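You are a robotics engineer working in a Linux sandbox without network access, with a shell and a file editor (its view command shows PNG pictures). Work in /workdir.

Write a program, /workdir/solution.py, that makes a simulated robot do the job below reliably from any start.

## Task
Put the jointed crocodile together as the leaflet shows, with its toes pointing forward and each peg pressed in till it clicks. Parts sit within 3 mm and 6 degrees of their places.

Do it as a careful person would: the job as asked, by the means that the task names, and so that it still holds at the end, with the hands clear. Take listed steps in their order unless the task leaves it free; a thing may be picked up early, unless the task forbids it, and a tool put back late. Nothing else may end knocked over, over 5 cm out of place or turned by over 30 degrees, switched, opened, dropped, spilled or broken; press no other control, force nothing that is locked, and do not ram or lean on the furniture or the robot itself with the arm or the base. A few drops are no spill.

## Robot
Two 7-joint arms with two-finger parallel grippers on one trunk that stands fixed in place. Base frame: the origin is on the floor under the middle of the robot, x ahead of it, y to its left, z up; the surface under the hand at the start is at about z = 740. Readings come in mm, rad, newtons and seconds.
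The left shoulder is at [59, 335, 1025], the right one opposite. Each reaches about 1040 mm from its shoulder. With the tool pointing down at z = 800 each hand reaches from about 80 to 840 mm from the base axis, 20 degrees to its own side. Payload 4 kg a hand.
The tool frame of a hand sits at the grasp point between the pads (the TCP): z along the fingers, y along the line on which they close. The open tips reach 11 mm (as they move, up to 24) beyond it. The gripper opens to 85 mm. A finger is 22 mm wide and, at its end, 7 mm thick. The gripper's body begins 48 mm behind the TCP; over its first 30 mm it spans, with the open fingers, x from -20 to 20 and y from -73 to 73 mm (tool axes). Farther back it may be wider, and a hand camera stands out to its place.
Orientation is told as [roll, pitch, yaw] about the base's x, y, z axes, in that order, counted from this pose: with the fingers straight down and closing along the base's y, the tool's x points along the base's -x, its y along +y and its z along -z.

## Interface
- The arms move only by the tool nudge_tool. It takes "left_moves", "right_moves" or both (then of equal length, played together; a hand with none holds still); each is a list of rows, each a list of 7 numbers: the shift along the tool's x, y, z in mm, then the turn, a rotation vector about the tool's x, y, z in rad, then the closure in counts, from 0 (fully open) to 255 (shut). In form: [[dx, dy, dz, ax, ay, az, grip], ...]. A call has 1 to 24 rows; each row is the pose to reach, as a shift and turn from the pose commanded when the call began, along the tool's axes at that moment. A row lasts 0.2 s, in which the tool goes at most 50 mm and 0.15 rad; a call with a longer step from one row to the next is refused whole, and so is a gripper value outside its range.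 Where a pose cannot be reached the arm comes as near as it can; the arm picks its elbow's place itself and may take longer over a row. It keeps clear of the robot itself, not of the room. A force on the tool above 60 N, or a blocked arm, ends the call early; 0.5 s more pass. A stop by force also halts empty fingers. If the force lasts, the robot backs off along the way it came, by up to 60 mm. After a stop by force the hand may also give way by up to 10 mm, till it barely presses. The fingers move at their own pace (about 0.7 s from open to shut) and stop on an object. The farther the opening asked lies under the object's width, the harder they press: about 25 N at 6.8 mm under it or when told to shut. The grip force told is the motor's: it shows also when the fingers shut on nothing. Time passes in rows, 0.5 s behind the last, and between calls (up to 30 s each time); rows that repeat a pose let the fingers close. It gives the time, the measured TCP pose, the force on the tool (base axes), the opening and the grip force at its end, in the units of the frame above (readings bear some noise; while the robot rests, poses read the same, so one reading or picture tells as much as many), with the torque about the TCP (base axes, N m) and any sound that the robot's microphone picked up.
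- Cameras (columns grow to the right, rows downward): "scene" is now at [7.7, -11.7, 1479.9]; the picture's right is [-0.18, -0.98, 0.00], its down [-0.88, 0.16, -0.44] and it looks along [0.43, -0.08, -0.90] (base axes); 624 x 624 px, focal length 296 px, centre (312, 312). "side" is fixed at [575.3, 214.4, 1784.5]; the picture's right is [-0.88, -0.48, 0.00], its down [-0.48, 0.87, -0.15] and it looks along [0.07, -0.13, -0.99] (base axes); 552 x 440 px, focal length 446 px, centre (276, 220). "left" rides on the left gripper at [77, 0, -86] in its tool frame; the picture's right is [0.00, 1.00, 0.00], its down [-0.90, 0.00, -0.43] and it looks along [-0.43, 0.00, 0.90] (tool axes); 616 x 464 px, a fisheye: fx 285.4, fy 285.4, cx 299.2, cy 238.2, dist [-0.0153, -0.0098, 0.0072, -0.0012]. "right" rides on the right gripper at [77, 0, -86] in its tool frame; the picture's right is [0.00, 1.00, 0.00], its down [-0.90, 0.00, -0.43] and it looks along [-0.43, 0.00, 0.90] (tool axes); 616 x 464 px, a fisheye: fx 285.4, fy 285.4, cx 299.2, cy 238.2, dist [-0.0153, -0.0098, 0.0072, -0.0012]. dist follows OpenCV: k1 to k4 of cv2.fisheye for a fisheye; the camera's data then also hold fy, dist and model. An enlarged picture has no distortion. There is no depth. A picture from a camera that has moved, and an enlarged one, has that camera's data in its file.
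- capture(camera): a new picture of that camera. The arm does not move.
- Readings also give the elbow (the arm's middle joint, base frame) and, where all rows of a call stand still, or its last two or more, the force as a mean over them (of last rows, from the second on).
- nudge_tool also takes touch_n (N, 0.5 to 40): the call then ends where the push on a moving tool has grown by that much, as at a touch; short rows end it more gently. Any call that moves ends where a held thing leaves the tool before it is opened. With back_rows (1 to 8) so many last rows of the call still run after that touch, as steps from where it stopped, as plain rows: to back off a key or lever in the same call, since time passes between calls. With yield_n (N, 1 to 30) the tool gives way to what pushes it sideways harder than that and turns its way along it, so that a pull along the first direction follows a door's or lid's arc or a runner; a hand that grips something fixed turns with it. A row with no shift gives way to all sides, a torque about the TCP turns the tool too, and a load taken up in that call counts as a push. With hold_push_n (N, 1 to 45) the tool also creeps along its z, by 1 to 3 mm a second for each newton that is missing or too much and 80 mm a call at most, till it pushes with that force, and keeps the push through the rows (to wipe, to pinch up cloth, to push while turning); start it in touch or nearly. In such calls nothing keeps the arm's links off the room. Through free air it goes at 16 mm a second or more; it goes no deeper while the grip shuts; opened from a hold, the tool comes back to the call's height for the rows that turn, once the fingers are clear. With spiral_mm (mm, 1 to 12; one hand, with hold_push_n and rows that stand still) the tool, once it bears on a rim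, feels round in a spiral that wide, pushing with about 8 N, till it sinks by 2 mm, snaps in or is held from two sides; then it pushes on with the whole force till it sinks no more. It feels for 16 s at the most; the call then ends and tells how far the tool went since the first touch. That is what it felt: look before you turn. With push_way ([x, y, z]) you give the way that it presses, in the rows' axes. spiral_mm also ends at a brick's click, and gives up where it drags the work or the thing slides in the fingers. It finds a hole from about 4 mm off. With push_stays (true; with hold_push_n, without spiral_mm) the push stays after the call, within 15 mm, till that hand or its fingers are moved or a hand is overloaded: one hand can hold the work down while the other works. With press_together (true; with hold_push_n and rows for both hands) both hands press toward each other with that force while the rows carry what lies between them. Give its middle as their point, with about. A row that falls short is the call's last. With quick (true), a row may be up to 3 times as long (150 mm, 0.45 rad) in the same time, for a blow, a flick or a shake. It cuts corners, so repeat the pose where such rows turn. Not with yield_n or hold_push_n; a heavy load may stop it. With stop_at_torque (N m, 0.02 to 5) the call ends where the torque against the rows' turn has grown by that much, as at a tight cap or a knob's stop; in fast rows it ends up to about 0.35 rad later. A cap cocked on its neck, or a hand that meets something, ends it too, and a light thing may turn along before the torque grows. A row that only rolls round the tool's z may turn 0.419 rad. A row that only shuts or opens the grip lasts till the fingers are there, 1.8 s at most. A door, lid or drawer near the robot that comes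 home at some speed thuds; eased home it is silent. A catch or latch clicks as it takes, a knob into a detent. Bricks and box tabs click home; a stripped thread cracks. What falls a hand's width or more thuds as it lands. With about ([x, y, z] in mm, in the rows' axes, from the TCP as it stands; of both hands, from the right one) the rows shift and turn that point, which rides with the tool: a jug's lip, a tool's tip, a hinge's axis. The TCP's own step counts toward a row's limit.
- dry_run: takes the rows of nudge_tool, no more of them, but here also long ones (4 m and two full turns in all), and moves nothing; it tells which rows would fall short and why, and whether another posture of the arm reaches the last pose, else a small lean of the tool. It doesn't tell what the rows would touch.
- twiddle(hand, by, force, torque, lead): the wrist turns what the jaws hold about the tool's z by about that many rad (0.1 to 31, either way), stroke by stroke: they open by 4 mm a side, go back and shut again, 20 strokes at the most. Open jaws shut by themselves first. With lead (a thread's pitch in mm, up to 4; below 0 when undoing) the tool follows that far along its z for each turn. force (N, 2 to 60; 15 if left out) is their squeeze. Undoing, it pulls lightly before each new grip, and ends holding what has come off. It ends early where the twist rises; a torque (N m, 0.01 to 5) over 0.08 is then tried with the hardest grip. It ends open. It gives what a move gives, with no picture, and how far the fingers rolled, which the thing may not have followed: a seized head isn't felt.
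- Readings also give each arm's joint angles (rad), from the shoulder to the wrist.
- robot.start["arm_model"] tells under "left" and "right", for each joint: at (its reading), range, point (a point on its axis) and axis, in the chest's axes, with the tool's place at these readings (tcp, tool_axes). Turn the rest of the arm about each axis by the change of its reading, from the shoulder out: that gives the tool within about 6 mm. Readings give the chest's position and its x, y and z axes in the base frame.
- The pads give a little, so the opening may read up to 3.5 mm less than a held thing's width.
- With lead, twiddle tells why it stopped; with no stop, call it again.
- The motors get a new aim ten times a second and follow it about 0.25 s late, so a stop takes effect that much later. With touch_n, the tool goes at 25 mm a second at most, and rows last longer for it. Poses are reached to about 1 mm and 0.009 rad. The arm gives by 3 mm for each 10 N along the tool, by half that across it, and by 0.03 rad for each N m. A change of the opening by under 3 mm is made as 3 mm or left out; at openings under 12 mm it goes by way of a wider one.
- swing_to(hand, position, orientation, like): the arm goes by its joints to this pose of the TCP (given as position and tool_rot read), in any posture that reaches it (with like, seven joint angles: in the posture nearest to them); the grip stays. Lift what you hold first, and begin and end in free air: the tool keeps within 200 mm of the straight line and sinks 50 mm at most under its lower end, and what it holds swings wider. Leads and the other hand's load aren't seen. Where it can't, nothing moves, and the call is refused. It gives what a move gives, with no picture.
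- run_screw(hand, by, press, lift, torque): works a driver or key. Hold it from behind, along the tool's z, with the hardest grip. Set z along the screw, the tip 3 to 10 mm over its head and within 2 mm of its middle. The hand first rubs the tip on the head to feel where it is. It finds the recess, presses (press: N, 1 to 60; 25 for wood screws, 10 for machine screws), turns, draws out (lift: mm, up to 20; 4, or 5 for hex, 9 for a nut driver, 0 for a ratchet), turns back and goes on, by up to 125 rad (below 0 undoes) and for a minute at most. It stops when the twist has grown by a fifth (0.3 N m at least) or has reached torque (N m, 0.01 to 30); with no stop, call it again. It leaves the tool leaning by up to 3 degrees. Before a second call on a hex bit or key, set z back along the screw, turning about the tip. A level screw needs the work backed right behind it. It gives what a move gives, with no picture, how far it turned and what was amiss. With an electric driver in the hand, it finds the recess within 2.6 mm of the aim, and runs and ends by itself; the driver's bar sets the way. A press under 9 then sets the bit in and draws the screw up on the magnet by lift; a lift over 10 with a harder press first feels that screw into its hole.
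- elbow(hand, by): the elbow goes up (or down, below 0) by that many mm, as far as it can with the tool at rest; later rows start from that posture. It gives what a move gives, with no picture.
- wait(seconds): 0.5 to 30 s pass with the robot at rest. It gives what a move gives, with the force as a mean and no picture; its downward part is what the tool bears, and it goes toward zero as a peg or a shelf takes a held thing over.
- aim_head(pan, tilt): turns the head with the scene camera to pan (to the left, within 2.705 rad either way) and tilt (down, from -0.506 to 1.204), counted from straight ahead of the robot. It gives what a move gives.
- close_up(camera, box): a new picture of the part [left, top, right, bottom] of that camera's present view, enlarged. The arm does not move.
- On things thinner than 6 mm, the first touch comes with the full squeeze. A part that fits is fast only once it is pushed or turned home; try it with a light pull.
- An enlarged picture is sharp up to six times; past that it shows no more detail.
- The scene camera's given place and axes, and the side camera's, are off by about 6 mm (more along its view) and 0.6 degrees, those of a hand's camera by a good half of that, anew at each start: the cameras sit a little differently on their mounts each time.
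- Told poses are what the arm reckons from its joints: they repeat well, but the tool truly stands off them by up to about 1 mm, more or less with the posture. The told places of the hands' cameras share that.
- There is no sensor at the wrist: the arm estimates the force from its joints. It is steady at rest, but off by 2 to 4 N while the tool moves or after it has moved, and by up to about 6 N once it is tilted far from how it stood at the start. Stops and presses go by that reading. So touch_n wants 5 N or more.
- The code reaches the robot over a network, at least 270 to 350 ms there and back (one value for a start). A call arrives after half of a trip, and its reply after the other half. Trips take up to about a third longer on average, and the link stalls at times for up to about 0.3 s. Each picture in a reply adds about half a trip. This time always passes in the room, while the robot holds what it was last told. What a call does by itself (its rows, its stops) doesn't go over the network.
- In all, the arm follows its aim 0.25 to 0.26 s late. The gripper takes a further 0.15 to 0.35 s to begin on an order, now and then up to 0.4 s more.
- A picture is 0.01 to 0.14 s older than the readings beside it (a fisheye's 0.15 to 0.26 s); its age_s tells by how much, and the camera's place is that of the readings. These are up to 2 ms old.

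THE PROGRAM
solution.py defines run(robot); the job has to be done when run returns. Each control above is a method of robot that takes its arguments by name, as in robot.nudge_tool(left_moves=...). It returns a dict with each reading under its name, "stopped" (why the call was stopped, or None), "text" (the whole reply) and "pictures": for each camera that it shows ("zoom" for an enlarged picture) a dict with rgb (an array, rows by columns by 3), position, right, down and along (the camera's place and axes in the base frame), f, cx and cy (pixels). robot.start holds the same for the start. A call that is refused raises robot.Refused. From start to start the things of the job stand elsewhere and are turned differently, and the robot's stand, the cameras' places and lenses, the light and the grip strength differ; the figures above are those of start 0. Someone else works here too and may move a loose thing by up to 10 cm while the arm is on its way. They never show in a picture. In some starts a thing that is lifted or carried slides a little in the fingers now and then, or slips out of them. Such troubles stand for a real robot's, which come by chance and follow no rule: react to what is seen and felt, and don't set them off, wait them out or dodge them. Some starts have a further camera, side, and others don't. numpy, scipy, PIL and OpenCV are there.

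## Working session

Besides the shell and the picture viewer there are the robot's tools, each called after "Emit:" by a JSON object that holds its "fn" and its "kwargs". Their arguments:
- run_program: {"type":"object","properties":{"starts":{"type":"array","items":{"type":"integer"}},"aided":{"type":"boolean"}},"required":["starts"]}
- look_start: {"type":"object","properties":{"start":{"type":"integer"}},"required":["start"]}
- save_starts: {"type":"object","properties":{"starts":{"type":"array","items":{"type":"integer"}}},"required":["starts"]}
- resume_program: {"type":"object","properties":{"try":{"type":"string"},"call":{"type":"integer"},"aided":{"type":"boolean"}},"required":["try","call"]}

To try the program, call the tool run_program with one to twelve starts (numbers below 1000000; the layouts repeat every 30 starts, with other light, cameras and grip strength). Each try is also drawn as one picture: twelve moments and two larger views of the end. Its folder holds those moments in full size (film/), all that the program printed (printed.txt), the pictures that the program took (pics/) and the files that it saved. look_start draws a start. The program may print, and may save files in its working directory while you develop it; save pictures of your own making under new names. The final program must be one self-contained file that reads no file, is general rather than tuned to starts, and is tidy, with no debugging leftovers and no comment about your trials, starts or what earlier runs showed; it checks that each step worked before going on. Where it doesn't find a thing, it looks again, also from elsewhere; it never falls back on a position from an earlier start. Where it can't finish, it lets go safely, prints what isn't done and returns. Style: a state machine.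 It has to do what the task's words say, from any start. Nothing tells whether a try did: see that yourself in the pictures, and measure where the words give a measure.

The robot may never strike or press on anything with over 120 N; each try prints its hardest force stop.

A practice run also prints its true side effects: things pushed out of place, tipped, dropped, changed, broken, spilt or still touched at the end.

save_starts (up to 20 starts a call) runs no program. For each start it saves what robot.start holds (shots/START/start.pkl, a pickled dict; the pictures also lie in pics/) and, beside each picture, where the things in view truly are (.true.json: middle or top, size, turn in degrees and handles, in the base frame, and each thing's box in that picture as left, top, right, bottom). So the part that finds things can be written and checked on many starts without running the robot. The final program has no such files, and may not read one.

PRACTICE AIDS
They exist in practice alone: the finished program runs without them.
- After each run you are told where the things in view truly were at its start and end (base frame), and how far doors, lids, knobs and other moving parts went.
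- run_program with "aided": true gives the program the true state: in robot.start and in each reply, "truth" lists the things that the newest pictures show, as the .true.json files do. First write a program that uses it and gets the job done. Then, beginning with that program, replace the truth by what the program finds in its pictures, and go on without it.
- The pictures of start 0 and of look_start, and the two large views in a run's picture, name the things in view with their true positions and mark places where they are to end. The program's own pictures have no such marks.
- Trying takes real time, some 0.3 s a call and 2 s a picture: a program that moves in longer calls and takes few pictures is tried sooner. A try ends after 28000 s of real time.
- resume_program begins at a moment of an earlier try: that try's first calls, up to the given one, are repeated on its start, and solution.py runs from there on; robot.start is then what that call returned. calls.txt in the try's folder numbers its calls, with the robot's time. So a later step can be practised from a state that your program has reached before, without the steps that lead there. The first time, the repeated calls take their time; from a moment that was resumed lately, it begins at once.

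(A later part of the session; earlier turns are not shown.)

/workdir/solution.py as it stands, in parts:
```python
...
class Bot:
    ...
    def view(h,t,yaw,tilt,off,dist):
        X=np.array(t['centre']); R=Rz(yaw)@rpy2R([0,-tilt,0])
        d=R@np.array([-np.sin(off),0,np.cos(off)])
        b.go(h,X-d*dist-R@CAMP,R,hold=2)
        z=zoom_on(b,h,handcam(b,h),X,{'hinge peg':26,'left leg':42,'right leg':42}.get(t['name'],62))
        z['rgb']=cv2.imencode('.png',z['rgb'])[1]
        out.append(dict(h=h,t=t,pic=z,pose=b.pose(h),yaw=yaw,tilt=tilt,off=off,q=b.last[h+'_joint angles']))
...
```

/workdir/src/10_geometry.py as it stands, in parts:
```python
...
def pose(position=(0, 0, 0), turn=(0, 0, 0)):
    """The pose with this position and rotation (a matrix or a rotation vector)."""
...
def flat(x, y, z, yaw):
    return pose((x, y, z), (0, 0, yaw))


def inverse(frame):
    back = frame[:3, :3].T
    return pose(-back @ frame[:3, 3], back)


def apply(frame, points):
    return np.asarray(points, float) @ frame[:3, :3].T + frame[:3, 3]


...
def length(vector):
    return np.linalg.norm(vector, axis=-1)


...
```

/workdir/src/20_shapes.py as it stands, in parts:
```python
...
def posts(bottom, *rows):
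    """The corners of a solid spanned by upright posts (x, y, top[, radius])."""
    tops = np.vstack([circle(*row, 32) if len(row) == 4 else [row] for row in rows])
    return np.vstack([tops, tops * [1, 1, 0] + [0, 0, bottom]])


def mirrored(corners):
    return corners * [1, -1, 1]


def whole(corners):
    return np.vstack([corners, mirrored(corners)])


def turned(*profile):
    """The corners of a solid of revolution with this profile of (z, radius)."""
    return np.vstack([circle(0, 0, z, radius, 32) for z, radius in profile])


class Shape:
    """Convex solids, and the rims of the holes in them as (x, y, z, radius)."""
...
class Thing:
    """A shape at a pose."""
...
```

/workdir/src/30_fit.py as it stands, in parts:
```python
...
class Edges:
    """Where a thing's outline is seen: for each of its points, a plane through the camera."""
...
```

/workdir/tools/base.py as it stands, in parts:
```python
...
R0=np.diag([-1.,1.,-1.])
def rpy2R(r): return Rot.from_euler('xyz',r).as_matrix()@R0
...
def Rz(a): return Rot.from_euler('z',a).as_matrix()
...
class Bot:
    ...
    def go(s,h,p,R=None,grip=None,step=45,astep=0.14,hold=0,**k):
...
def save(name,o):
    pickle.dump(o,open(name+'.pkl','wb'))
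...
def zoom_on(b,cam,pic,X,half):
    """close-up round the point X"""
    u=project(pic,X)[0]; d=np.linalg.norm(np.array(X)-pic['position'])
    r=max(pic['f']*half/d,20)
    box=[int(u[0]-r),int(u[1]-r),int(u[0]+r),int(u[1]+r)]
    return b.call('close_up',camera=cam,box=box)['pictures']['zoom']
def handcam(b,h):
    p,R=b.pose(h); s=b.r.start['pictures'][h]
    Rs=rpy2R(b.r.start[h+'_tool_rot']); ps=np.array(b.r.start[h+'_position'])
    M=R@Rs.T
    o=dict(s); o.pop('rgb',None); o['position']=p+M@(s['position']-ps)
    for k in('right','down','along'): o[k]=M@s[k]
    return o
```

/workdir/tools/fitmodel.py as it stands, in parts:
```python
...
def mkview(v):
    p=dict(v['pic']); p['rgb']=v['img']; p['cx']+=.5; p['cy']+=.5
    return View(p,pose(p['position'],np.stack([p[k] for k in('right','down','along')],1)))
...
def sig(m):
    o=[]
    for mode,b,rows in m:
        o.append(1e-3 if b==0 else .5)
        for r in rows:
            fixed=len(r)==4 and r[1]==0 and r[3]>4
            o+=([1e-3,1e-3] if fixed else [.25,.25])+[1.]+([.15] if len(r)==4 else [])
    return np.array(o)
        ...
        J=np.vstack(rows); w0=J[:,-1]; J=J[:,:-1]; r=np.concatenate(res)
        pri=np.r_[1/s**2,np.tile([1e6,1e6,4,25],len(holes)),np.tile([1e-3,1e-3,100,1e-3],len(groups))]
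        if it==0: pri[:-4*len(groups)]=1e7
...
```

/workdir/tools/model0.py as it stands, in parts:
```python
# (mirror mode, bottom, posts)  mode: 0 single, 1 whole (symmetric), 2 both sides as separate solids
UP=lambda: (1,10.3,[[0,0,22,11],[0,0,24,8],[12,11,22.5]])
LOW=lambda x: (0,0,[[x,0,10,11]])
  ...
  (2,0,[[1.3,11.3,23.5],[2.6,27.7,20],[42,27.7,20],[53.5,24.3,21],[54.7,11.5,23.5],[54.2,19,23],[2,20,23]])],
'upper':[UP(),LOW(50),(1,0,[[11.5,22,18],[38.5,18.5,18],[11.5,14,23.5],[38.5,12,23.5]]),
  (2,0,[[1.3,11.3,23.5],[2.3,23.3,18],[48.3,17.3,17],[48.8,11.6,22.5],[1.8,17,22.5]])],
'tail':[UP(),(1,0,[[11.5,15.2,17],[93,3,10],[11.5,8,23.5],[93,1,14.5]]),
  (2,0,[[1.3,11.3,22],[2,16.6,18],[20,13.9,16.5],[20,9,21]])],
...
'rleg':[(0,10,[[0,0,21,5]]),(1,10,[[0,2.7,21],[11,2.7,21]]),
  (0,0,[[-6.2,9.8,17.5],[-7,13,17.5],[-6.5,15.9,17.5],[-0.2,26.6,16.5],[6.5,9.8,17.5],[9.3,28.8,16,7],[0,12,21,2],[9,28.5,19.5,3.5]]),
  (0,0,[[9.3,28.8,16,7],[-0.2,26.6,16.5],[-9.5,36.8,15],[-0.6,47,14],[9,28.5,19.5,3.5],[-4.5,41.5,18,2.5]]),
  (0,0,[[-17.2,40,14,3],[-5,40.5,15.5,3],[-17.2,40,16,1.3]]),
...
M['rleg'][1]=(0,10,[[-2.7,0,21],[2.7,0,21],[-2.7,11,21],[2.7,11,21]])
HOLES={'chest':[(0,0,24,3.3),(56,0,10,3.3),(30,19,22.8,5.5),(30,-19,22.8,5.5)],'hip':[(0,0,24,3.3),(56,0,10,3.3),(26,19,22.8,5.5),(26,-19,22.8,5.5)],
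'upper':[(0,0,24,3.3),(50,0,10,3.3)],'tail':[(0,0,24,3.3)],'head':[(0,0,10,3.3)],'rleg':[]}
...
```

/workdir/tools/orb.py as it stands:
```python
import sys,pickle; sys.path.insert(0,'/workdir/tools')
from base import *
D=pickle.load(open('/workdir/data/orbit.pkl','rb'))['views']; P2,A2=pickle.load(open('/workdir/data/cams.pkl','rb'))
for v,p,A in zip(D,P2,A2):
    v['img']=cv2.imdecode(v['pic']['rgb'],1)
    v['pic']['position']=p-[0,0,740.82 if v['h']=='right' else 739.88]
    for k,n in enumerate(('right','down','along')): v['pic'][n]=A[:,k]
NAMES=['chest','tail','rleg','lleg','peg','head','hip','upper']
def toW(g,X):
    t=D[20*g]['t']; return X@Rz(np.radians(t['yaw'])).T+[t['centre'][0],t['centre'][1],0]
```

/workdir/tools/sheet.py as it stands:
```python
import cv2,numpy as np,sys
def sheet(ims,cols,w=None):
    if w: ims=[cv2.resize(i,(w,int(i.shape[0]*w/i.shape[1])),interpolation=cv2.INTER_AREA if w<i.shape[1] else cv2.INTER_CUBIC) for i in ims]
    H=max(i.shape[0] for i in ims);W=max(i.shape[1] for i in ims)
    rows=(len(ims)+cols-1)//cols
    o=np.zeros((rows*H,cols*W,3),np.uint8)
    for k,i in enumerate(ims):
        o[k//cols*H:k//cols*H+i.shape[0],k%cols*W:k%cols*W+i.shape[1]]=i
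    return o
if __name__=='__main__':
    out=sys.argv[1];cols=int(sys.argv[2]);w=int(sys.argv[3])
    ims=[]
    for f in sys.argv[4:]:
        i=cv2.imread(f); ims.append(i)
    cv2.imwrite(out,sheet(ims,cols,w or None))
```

View /workdir/view/a.png

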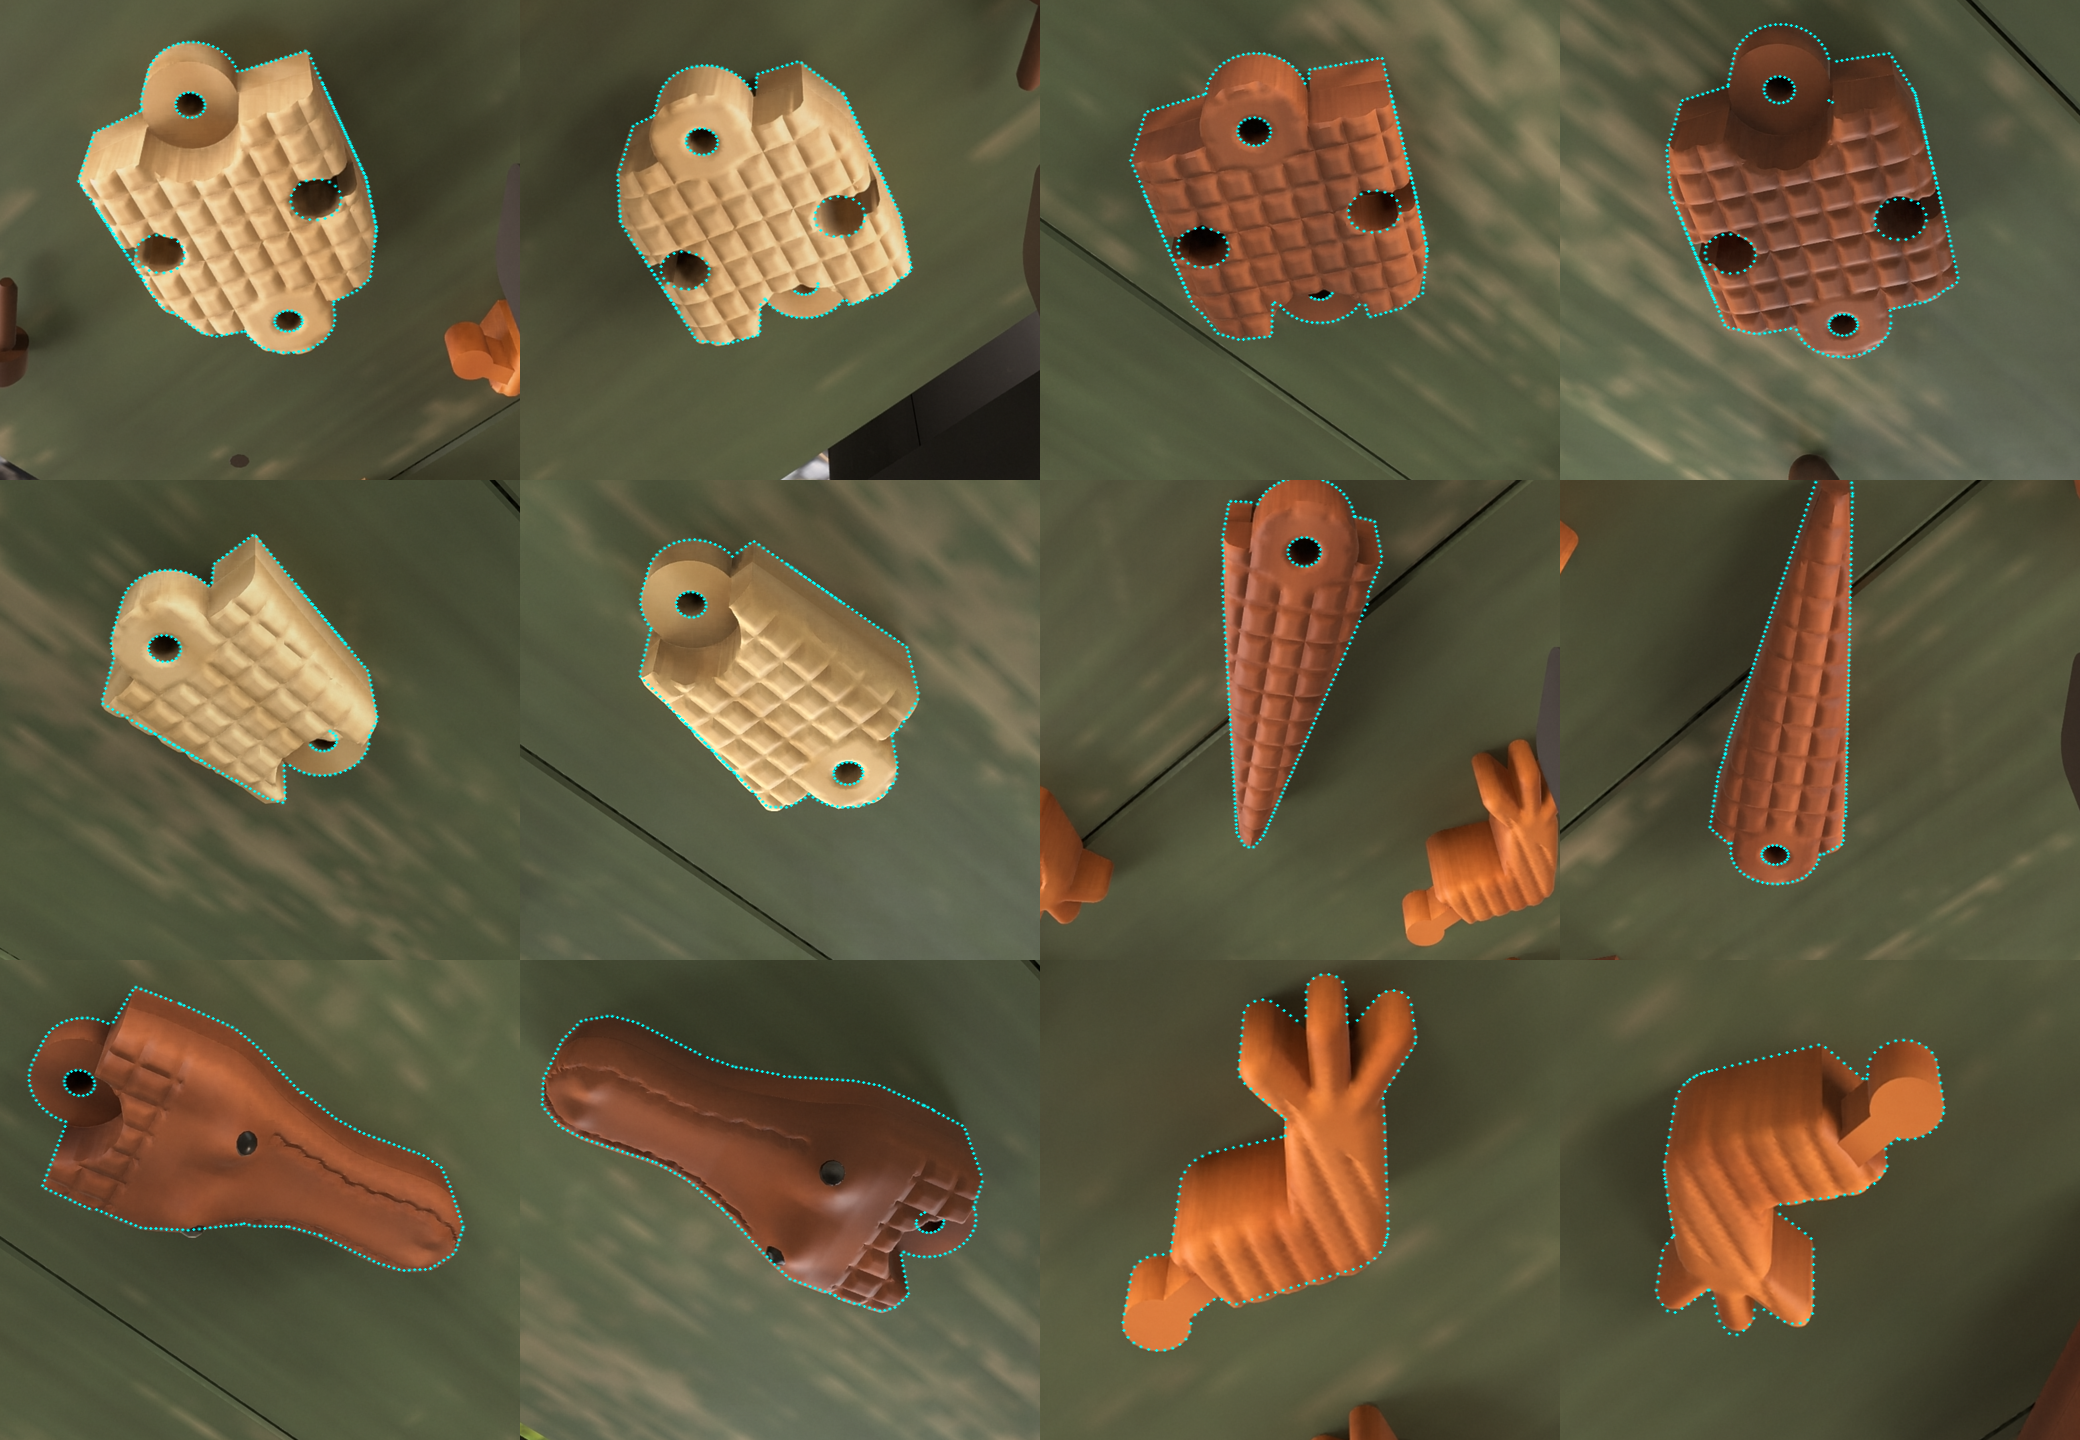

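```bash
cd /workdir; python3 - <<'E'
s=open('tools/model0.py').read()
s=s.replace("[[11.5,15.2,17],[93,3,10],[11.5,8,23.5],[93,1,14.5]]","[[11.5,15.3,18],[50,9.6,14.5],[93,3.2,10],[11.5,8,23.5],[35,8,20.5],[60,5,17.5],[93,1,14.5]]")
s=s.replace("[0,0,24,8]","[0,0,23.5,8]").replace("(0,0,24,3.3)","(0,0,23.4,3.3)")
s=s.replace("[[11.5,22,18],[38.5,18.5,18],[11.5,14,23.5],[38.5,12,23.5]]","[[11.5,22,18],[38.5,18.5,18],[11.5,16,22.8],[38.5,13,22.8]]")
s=s.replace("[0,12,21,2],[9,28.5,19.5,3.5]]","[0,13,20,4.5],[9,28.5,18.5,4.8]]").replace("[9,28.5,19.5,3.5],[-4.5,41.5,18,2.5]","[9,28.5,18.5,4.8],[-4.5,41.5,17,4]")
open('tools/model0.py','w').write(s)
s=open('tools/fitmodel.py').read()
s=s.replace("np.tile([1e6,1e6,4,25],len(holes))","np.array([[1e6,1e6,1e5 if h[3]<4 else 4,25] for h in holes]).ravel()")
s=s.replace("o+=([1e-3,1e-3] if fixed else [.25,.25])+[1.]","o+=([1e-3,1e-3] if fixed else [.25,.25])+[1e-3 if r[2]==10 and fixed else 1.]")
open('tools/fitmodel.py','w').write(s)
E
python3 tools/fitmodel.py | sed 's/-0.0,/0,/g; s/\.0\b//g'
cat > tools/fitpeg.py <<'E'
from fitmodel import *
views=[mkview(v) for v in D[80:100]]; t=D[80]['t']
def sh(p): return Shape('w',[turned((0,p[0]),(p[1],p[0]),(p[2],p[3]),(p[4],p[5])),turned((0,p[6]),(p[7],p[6]),(p[8],p[9]))])
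p=np.array([6.5,8,11,5,13,2.2,3,-19.5,-22,1.6]); p0=p.copy()
for sgn in(-1,):
  F=flat(*t['centre'][:2],6.5,np.radians(t['yaw'])+np.pi)@pose(turn=(0,np.pi/2,0))@pose((0,0,4.5))
  if apply(F,[0,0,10])[0]<F[0,3]: F=flat(*t['centre'][:2],6.5,np.radians(t['yaw']))@pose(turn=(0,np.pi/2,0))@pose((0,0,4.5))
  for it,reach in enumerate((2.5,2,1,.6,.5,.5)):
    s=sh(p); th=Thing('peg',F,s); Es=[Edges(v,th,[],reach) for v in views]
    PZ=[]
    def prof(p): return [np.array([[0,p[0]],[p[1],p[0]],[p[2],p[3]],[p[4],p[5]]]),np.array([[p[8],p[9]],[p[7],p[6]],[0,p[6]]])]
    def morph(P,p,q):
        r=length(P[:,:2]); out=P.copy()
        for a,b,k in zip(prof(p),prof(q),((P[:,2]>=-1e-6)&((r>3.6)|(P[:,2]>1)),None)):
            if k is None: k=~k0
            k0=k
            out[k,2]=np.interp(P[k,2],a[:,0],b[:,0]); out[k,:2]*=(np.interp(P[k,2],a[:,0],b[:,1]/a[:,1]))[:,None]
        return out
    def f(x):
        G=F@pose(x[:3],[x[3]/20,x[4]/20,0]); o=[]
        for E in Es: o.append((apply(inverse(E.view.frame)@G,morph(E.points,p,x[5:]))*E.planes).sum(1))
        return np.r_[np.concatenate(o),(x[5:]-p0)*(5 if it<2 else .2)]
    r=least_squares(f,np.r_[np.zeros(5),p],loss='cauchy',f_scale=reach*.25); x=r.x; F=F@pose(x[:3],[x[3]/20,x[4]/20,0]); p=x[5:]
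  print(p.round(2),np.percentile(abs(r.fun),[50,75,90]).round(2),F.round(3)[:3],t)
E
python3 tools/fitpeg.py
```

```text
chest [0.08 0.18 0.35] [np.float64(-0)] [[0, 0, 23.4, 3.3], [56, 0, 10, 3.28], [30, 19, 22.91, 5.52], [30, -19, 22.92, 5.51]]
     (1, 10.3, [[0, 0, 22.6, 11.1], [0, 0, 23.5, 8], [12, 11, 22.5]])
     (0, 0, [[56, 0, 10, 11]])
     (1, 0, [[11.4, 26.2, 20.7], [14.4, 27.9, 19.5], [44.5, 27.9, 19.5], [11.5, 18, 23.5], [44.5, 18, 23.5]])
     (2, 0, [[1.3, 11.3, 23.4], [2.1, 21.7, 20.6], [14.2, 27.9, 19.2], [53.5, 27.9, 19.7], [54.7, 11.5, 23], [54, 20, 23.3], [1.9, 18, 22.9]])
hip [0.08 0.16 0.29] [np.float64(0.28)] [[0, 0, 23.4, 3.3], [56, 0, 10, 3.28], [26, 19, 22.83, 5.5], [26, -19, 22.96, 5.5]]
     (1, 10.3, [[0, 0, 22.6, 11], [0, 0, 23.5, 8], [12, 11, 22.5]])
     (0, 0, [[56, 0, 10, 11]])
     (1, 0, [[11.5, 27.8, 19.6], [42, 27.9, 19], [44.5, 27, 20.6], [11.5, 18, 23.5], [44.5, 18, 23.5]])
     (2, 0, [[1.4, 11.3, 22.8], [2.6, 27.9, 19.5], [42.1, 27.9, 19], [53.6, 24.5, 20.2], [54.7, 11.5, 23.1], [54.1, 19, 23], [2, 20, 23.1]])
upper [0.07 0.17 0.35] [np.float64(0.22)] [[0, 0, 23.4, 3.3], [50, 0, 10, 3.28]]
     (1, 10.2, [[0, 0, 22.5, 11], [0, 0, 23.5, 8], [12, 11, 22.5]])
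     (0, 0, [[50, 0, 10, 11]])
     (1, 0, [[11.5, 21.9, 18.7], [38.5, 18.5, 18.3], [11.5, 16, 22.9], [38.5, 13, 23.1]])
     (2, 0, [[1.4, 11.3, 23.4], [2.1, 23.3, 19.1], [48.3, 17.2, 17.7], [48.7, 11.6, 22.8], [1.7, 17, 22.8]])
tail [0.09 0.18 0.34] [np.float64(-0.2)] [[0, 0, 23.4, 3.29]]
     (1, 10.1, [[0, 0, 22.5, 11], [0, 0, 23.5, 8], [12, 11, 22.5]])
     (1, 0, [[11.5, 15.5, 19.6], [50.1, 10.2, 15.1], [93, 3.1, 10.3], [11.5, 8, 23.5], [35, 8, 21.2], [60, 5, 17.5], [92.9, 1, 14.3]])
     (2, 0, [[1.3, 11.4, 22.7], [1.8, 16.8, 18.8], [20.1, 14.3, 16.8], [20, 9, 21]])
head [0.09 0.2  0.36] [np.float64(0.17)] [[0, 0, 10, 3.3]]
     (0, 0, [[0, 0, 10, 11]])
     (1, 0, [[-96.2, 0.6, 14.8], [-94.1, 7.3, 14.6], [-88.9, 11.4, 13.6], [-83, 12.5, 13.1], [-66, 11.3, 12.9], [-90, 5, 18], [-66, 7, 18]])
     (1, 0, [[-66, 11.4, 12.9], [-58, 12.1, 13.4], [-66, 7, 18], [-58, 7.5, 18]])
     (1, 0, [[-58, 12.2, 13.3], [-48, 15, 14.8], [-58, 7.5, 18], [-48, 10, 20]])
     (1, 0, [[-47.9, 14.6, 15.3], [-32.3, 21.2, 17.9], [-26.1, 22.9, 19.6], [-11.5, 22.9, 19.1], [-34, 13, 26], [-11.5, 16, 23.6]])
     (2, 0, [[-14, 23, 19.8], [-2.1, 22.1, 19.7], [-1.3, 11.5, 23.2], [-14, 11.5, 23.5], [-1.8, 17, 22.7]])
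rleg [0.07 0.14 0.29] [np.float64(0.24), np.float64(0.13)] []
     (0, 10.7, [[0, 0, 20.3, 5]])
     (0, 10.6, [[-2.6, 0, 20.5], [2.6, 0, 20.4], [-2.5, 11, 20.2], [2.6, 11, 20.3]])
     (0, 0, [[-6.4, 9.7, 18.1], [-7.1, 13, 18], [-6.5, 15.9, 18], [-0.3, 26.6, 16.3], [6.6, 9.8, 18.5], [9.4, 28.7, 16.3, 7], [0, 13.1, 19.8, 4.5], [9, 28.5, 18.6, 4.8]])
     (0, 0, [[9.4, 28.9, 15.7, 7.1], [0.1, 26.9, 16], [-9.4, 36.9, 15.2], [-0.3, 47.4, 13.4], [9, 28.5, 18.4, 4.8], [-4.5, 41.5, 16.9, 4]])
     (0, 0, [[-17.5, 40.1, 14.5, 2.9], [-5, 40.4, 15.8, 3], [-17.2, 40, 16.4, 1.3]])
     (0, 0, [[-13.9, 49.7, 11.1, 2.9], [-5, 41.5, 15.3, 3], [-13.8, 49.6, 14.2, 1.3]])
     (0, 0, [[-5.1, 54.7, 8.9, 2.8], [-3.1, 42, 14, 2.9], [-5.1, 54.5, 12.1, 1.3]])
[  6.47   9.18  11.98   4.61  13.4    1.31   3.   -19.   -21.53   1.65] [0.09 0.19 0.31] [[ 5.00000e-03  8.11000e-01  5.86000e-01  3.24923e+02]
 [-7.00000e-03  5.86000e-01 -8.11000e-01 -2.44865e+02]
 [-1.00000e+00  0.00000e+00  9.00000e-03  6.28800e+00]] {'name': 'hinge peg', 'centre': [322.0, -241.0, 746.0], 'size': [13.0, 13.0, 35.0], 'yaw': 126.0, 'tilt': 90, 'foot_top_z': [740.0, 753.0]}
```

```bash
cd /workdir; cat >> src/20_shapes.py <<'E'
def body(wood, pitch, socket, middle, flank):
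    """A body piece: its upper lug, its middle, its two flanks, and its lower lug if it has one."""
    solids = [whole(posts(10.2, (0, 0, 22.5, 11), (0, 0, 23.5, 8), (12, 11, 22.5))),
              whole(posts(0, *middle)), posts(0, *flank), mirrored(posts(0, *flank))]
    holes = [(0, 0, 23.4, 3.3)]
    if pitch:
        solids.append(posts(0, (pitch, 0, 10, 11)))
        holes.append((pitch, 0, 10, 3.3))
    if socket:
        holes += [(socket, side * SOCKET_Y, 22.9, 5.5) for side in (1, -1)]
    return Shape(wood, solids, holes)


def head():
    cheek = posts(0, (-14, 23, 19.8), (-2.1, 22.1, 19.7), (-1.3, 11.5, 23.2), (-14, 11.5, 23.5), (-1.8, 17, 22.7))
    sections = [
        [(-96.2, 0.6, 14.8), (-94.1, 7.3, 14.6), (-88.9, 11.4, 13.6), (-83, 12.5, 13.1), (-66, 11.3, 12.9),
         (-90, 5, 18), (-66, 7, 18)],
        [(-66, 11.3, 12.9), (-58, 12.1, 13.4), (-66, 7, 18), (-58, 7.5, 18)],
        [(-58, 12.1, 13.4), (-48, 14.8, 15), (-58, 7.5, 18), (-48, 10, 20)],
        [(-48, 14.8, 15), (-32.3, 21.2, 17.9), (-26.1, 22.9, 19.6), (-11.5, 22.9, 19.1), (-34, 13, 26),
         (-11.5, 16, 23.6)]]
    solids = [whole(posts(0, *rows)) for rows in sections]
    return Shape("red", solids + [cheek, mirrored(cheek), posts(0, (0, 0, 10, 11))], [(0, 0, 10, 3.3)])


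def leg(side):
    elbow = [(9.4, 28.8, 16, 7), (9, 28.5, 18.5, 4.8), (-0.1, 26.7, 16.2)]
    solids = [
        posts(10.6, (0, 0, 20.4, 5)),
        posts(10.6, (-2.6, 0, 20.4), (2.6, 0, 20.4), (-2.6, 11, 20.3), (2.6, 11, 20.3)),
        posts(0, (-6.4, 9.7, 18.1), (-7.1, 13, 18), (-6.5, 15.9, 18), (6.6, 9.8, 18.5), (0, 13.1, 19.8, 4.5), *elbow),
        posts(0, (-9.4, 36.9, 15.2), (-0.3, 47.4, 13.4), (-4.5, 41.5, 16.9, 4), *elbow),
        posts(0, (-17.5, 40.1, 14.5, 2.9), (-5, 40.4, 15.8, 3), (-17.2, 40, 16.4, 1.3)),
        posts(0, (-13.9, 49.7, 11.1, 2.9), (-5, 41.5, 15.3, 3), (-13.8, 49.6, 14.2, 1.3)),
        posts(0, (-5.1, 54.7, 8.9, 2.8), (-3.1, 42, 14, 2.9), (-5.1, 54.5, 12.1, 1.3))]
    return Shape("orange", [solid * [1, side, 1] for solid in solids])


PITCH = {"head": 0, "chest": 56, "hip": 56, "upper tail": 50}
SOCKET_X = {"chest": 30, "hip": 26}
SOCKET_Y = 19
LUG_TOP = 23.4
PEG_SHAFT, PEG_HEAD, PEG_RADIUS = 21.5, 13.4, 6.5

SHAPES = {
    "head": head(),
    "chest": body("tan", PITCH["chest"], SOCKET_X["chest"],
                  [(11.4, 26.2, 20.7), (14.4, 27.9, 19.5), (44.5, 27.9, 19.5), (11.5, 18, 23.5), (44.5, 18, 23.5)],
                  [(1.3, 11.3, 23.4), (2.1, 21.7, 20.6), (14.2, 27.9, 19.2), (53.5, 27.9, 19.7), (54.7, 11.5, 23),
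                   (54, 20, 23.3), (1.9, 18, 22.9)]),
    "hip": body("red", PITCH["hip"], SOCKET_X["hip"],
                [(11.5, 27.9, 19.6), (42, 27.9, 19), (44.5, 27, 20.6), (11.5, 18, 23.5), (44.5, 18, 23.5)],
                [(1.4, 11.3, 22.8), (2.6, 27.9, 19.5), (42.1, 27.9, 19), (53.6, 24.5, 20.2), (54.7, 11.5, 23.1),
                 (54.1, 19, 23), (2, 20, 23.1)]),
    "upper tail": body("tan", PITCH["upper tail"], None,
                       [(11.5, 21.9, 18.7), (38.5, 18.5, 18.3), (11.5, 16, 22.9), (38.5, 13, 23.1)],
                       [(1.4, 11.3, 23.4), (2.1, 23.3, 19.1), (48.3, 17.2, 17.7), (48.7, 11.6, 22.8), (1.7, 17, 22.8)]),
    "tail tip": body("red", None, None,
                     [(11.5, 15.5, 19.6), (50.1, 10.2, 15.1), (93, 3.1, 10.3), (11.5, 8, 23.5), (35, 8, 21.2),
                      (60, 5, 17.5), (92.9, 1, 14.3)],
                     [(1.3, 11.4, 22.7), (1.8, 16.8, 18.8), (20.1, 14.3, 16.8), (20, 9, 21)]),
    "right leg": leg(1),
    "left leg": leg(-1),
    "peg": Shape("dark", [turned((0, PEG_RADIUS), (9.2, PEG_RADIUS), (12, 4.6), (PEG_HEAD, 1.3)),
                          turned((0, 3), (-19, 3), (-PEG_SHAFT, 1.65))]),
}


E
cat > tools/exp1.py <<'E'
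def run(robot):
    b=Bot(robot); out=[]
    b.go('left',[330,420,1000],Rz(1.5)@R0); b.go('left',[330,420,1000],Rz(3.1)@R0)
    b.go('right',[520,80,900],Rz(-1.2)@R0)
    gaps=[]
    for g in (0,30,60,90,120,150,180,200,215,230,255):
        o=b.go('right',[520,80,900],grip=g,hold=5); gaps.append((g,o['right_finger_gap'],o['right_gripper_force']))
        if g in(0,90,150,200,255):
            z=robot.close_up(camera='right',box=[130,125,468,463])['pictures']['zoom']; out.append(('own',g,o['right_finger_gap'],b.pose('right'),z))
    print(gaps)
    for g in(0,60,120,180,255):
        b.go('right',[520,80,775],grip=g,hold=4); f0=b.last['right_contact_force']
        o=b.go('right',[520,80,745],step=1.5,touch_n=6)
        print('touch',g,o['right_finger_gap'],o['right_position'],f0,o['right_contact_force'],o['stopped'])
        o=robot.wait(seconds=0.5); b.last=o; print('   ',o['right_position'],o['right_contact_force'])
        b.cmd['right']=b.pose('right'); b.go('right',[520,80,780])
    rng=np.random.default_rng(0)
    for k in range(4):
        tgt=np.array([520,80,800.])+rng.uniform(-20,20,3); R=Rz(-1.2+rng.uniform(-.3,.3))@R0
        b.go('right',tgt,R); s=''
        for i in range(4):
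            p,Q=b.pose('right'); w=Rot.from_matrix(R@Q.T).as_rotvec(); s+=f'{np.round(p-tgt,1)} {np.round(-w*1000)} | '
            if i==0: b.go('right',*b.cmd['right'],hold=2)
            else: b.go('right',b.cmd['right'][0]+tgt-p,R@Q.T@b.cmd['right'][1])
        print(s)
    # side views of the right hand from the left camera
    b.go('right',[480,0,880],Rz(-1.57)@R0)
    R=Rz(-1.57)@rpy2R([0,-1.0,0]); R=Rz(np.pi*1.5)@rpy2R([0,0,0])
    b.go('left',[480,330,900],Rz(np.pi/2)@R0); b.go('left',[480,200,860],Rz(np.pi/2)@rpy2R([0,1.0,0]))
    for yaw in(-1.57,-3.14):
      for g in(0,150,255):
        b.go('right',[480,0,880],Rz(yaw)@R0,grip=g,hold=5)
        z=zoom_on(b,'left',handcam(b,'left'),[480,0,940],130); out.append(('side',g,b.last['right_finger_gap'],b.pose('right'),z))
    save('fingers',out)
E
cat tools/base.py tools/exp1.py > solution.py
```

```text
(no output)
```

Emit:
{"fn": "run_program", "kwargs": {"starts": [25]}}

```text
start 25: the program crashed; ended at 114 s after 64 calls; force stops 0; side effects: none; picture: runs/008_start25/film.png
truly, at the start (base frame, mm): crocodile head middle [378.0, 279.0, 752.0], turned -72.0 degrees; chest piece middle [334.0, -164.0, 752.0], turned 159.0 degrees; hip piece middle [394.0, 103.0, 752.0], turned 60.0 degrees; upper tail piece middle [518.0, 241.0, 752.0], turned 90.0 degrees; tail tip middle [443.0, -51.0, 752.0], turned -54.0 degrees; right leg middle [521.0, -51.0, 750.0], turned 0.0 degrees; left leg middle [616.0, 89.0, 750.0], turned -93.0 degrees; right leg middle [602.0, -93.0, 750.0], turned 61.0 degrees; left leg middle [431.0, -146.0, 750.0], turned 111.0 degrees; hinge peg middle [621.0, -169.0, 746.0], turned 38.0 degrees; hinge peg middle [316.0, 19.0, 746.0], turned -107.0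 degrees; hinge peg middle [602.0, -18.0, 746.0], turned -73.0 degrees; hinge peg middle [322.0, -241.0, 746.0], turned 126.0 degrees; jointed crocodile leaflet middle [849.0, 124.0, 873.0], turned -95.0 degrees; top frame middle [649.0, 565.0, 747.0], turned -87.0 degrees
truly, at the end (base frame, mm): crocodile head middle [378.0, 279.0, 752.0], turned -72.0 degrees; chest piece middle [334.0, -164.0, 752.0], turned 159.0 degrees; hip piece middle [394.0, 103.0, 752.0], turned 60.0 degrees; upper tail piece middle [518.0, 241.0, 752.0], turned 90.0 degrees; tail tip middle [443.0, -51.0, 752.0], turned -54.0 degrees; right leg middle [521.0, -51.0, 750.0], turned 0.0 degrees; left leg middle [616.0, 89.0, 750.0], turned -93.0 degrees; right leg middle [602.0, -93.0, 750.0], turned 61.0 degrees; left leg middle [431.0, -146.0, 750.0], turned 111.0 degrees; hinge peg middle [621.0, -169.0, 746.0], turned 38.0 degrees; hinge peg middle [316.0, 19.0, 746.0], turned -107.0 degrees; hinge peg middle [602.0, -18.0, 746.0], turned -73.0 degrees; hinge peg middle [322.0, -241.0, 746.0], turned 126.0 degrees; jointed crocodile leaflet middle [849.0, 124.0, 873.0], turned -95.0 degrees; top frame middle [649.0, 565.0, 747.0], turned -87.0 degrees
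 on the tool changed by as much as was asked; the commanded pose now lies on the row's line, as far along as the tool got
    [519.4, 79.7, 761.9] [0.3, 0.2, 1.4]
SHORT right [520  80 745] stopped in row 12 (right hand): the force on the tool changed by as much as was asked; the commanded pose now lies on the row's line, as far along as the tool got []
touch 180 25.2 [520.2, 80.3, 763.8] [0.9, 1.1, 0.0] [1.1, 0.6, 1.3] stopped in row 12 (right hand): the force on the tool changed by as much as was asked; the commanded pose now lies on the row's line, as far along as the tool got
    [520.4, 80.4, 763.9] [1.1, 0.7, 0.5]
SHORT right [520  80 745] stopped in row 11 (right hand): the force on the tool changed by as much as was asked; the commanded pose now lies on the row's line, as far along as the tool got []
touch 255 0.0 [520.0, 79.5, 764.0] [0.2, 0.3, 0.5] [-1.1, 0.5, 1.3] stopped in row 11 (right hand): the force on the tool changed by as much as was asked; the commanded pose now lies on the row's line, as far along as the tool got
    [520.1, 79.7, 764.0] [-0.9, 0.8, 0.7]
[ 0.3 -0.1  0.2] [ 0. -2.  3.] | [ 0.1 -0.1 -0.1] [ 0. -2.  5.] | [ 0.3  0.  -0.1] [ 1.  7. -4.] | [-0.6 -0.2  0.2] [ 0. -2. -4.] | 
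[-0.   0.2 -1. ] [2. 5. 1.] | [ 0.1  0.1 -0.6] [ 2.  3. -3.] | [-0.   0.4  0.4] [ 2. -5.  6.] | [ 0.2 -0.1 -0.4] [-7.  4. -2.] | 
[0.4 0.1 0.9] [-2.  3.  4.] | [ 0.5  0.2 -0.3] [-2.  3.  4.] | [-0.6  0.4 -0.4] [-2.  4. -5.] | [ 0.5 -0.6  1.4] [ 4. -4.  1.] | 
[ 0.  -0.3  0.5] [ 1.  4. -0.] | [-0.6  0.3  0.1] [ 1.  5. -0.] | [ 0.6  0.4 -0.7] [ 1. -4.  1.] | [ 0.5 -1.   0.6] [ 1. -4.  1.] | 
Traceback (most recent call last):
  File "solution.py", line 90, in run
    z=zoom_on(b,'left',handcam(b,'left'),[480,0,940],130); out.append(('side',g,b.last['right_finger_gap'],b.pose('right'),z))
  File "solution.py", line 50, in zoom_on
    return b.call('close_up',camera=cam,box=box)['pictures']['zoom']
           ~~~~~~^^^^^^^^^^^^^^^^^^^^^^^^^^^^^^^
  File "solution.py", line 22, in call
    o=getattr(s.r,name)(**k)
Refused: -169 is not a number from 0 to 464
```

```bash
cd /workdir; R=$(ls -d runs/*|tail -1); grep -v SHORT $R/printed.txt | head -12| cut -c1-400; cp $R/fingers.pkl data/; python3 - <<'E'
import sys,glob,pickle; sys.path.insert(0,'/workdir/tools')
from sheet import *
D=pickle.load(open('data/fingers.pkl','rb'))
ims=[(255*(d[4]['rgb'][...,::-1]/255.)**.7).astype(np.uint8) for d in D]
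cv2.imwrite('view/a.png',sheet([ims[i] for i in (0,2,4,5,6,7,8,9)],4,450))
E
```

```text
[(0, 85.2, 0.0), (30, 75.2, 0.0), (60, 65.2, 0.0), (90, 55.2, 0.0), (120, 45.2, 0.0), (150, 35.2, 0.0), (180, 25.2, 0.1), (200, 18.4, 0.1), (215, 13.2, 0.1), (230, 8.8, 0.0), (255, 0.0, 27.3)]
touch 0 85.2 [520.4, 80.1, 750.8] [0.4, 0.9, -0.4] [0.0, 0.3, 1.2] stopped in row 20 (right hand): the force on the tool changed by as much as was asked; the commanded pose now lies on the row's line, as far along as the tool got
    [520.4, 80.2, 750.9] [0.0, 0.3, 0.8]
touch 60 65.2 [520.5, 80.0, 757.6] [-0.7, 0.1, 0.0] [0.3, 0.0, 1.4] stopped in row 15 (right hand): the force on the tool changed by as much as was asked; the commanded pose now lies on the row's line, as far along as the tool got
    [520.5, 80.0, 757.7] [0.2, -0.2, 1.0]
touch 120 45.2 [519.4, 79.6, 761.9] [-0.1, 0.2, 0.5] [0.5, 0.3, 1.9] stopped in row 13 (right hand): the force on the tool changed by as much as was asked; the commanded pose now lies on the row's line, as far along as the tool got
    [519.4, 79.7, 761.9] [0.3, 0.2, 1.4]
touch 180 25.2 [520.2, 80.3, 763.8] [0.9, 1.1, 0.0] [1.1, 0.6, 1.3] stopped in row 12 (right hand): the force on the tool changed by as much as was asked; the commanded pose now lies on the row's line, as far along as the tool got
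    [520.4, 80.4, 763.9] [1.1, 0.7, 0.5]
touch 255 0.0 [520.0, 79.5, 764.0] [0.2, 0.3, 0.5] [-1.1, 0.5, 1.3] stopped in row 11 (right hand): the force on the tool changed by as much as was asked; the commanded pose now lies on the row's line, as far along as the tool got
    [520.1, 79.7, 764.0] [-0.9, 0.8, 0.7]
[ 0.3 -0.1  0.2] [ 0. -2.  3.] | [ 0.1 -0.1 -0.1] [ 0. -2.  5.] | [ 0.3  0.  -0.1] [ 1.  7. -4.] | [-0.6 -0.2  0.2] [ 0. -2. -4.] | cp: cannot stat 'runs/008_start25/fingers.pkl': No such file or directory
Traceback (most recent call last):
  File "<stdin>", line 3, in <module>
FileNotFoundError: [Errno 2] No such file or directory: 'data/fingers.pkl'
```

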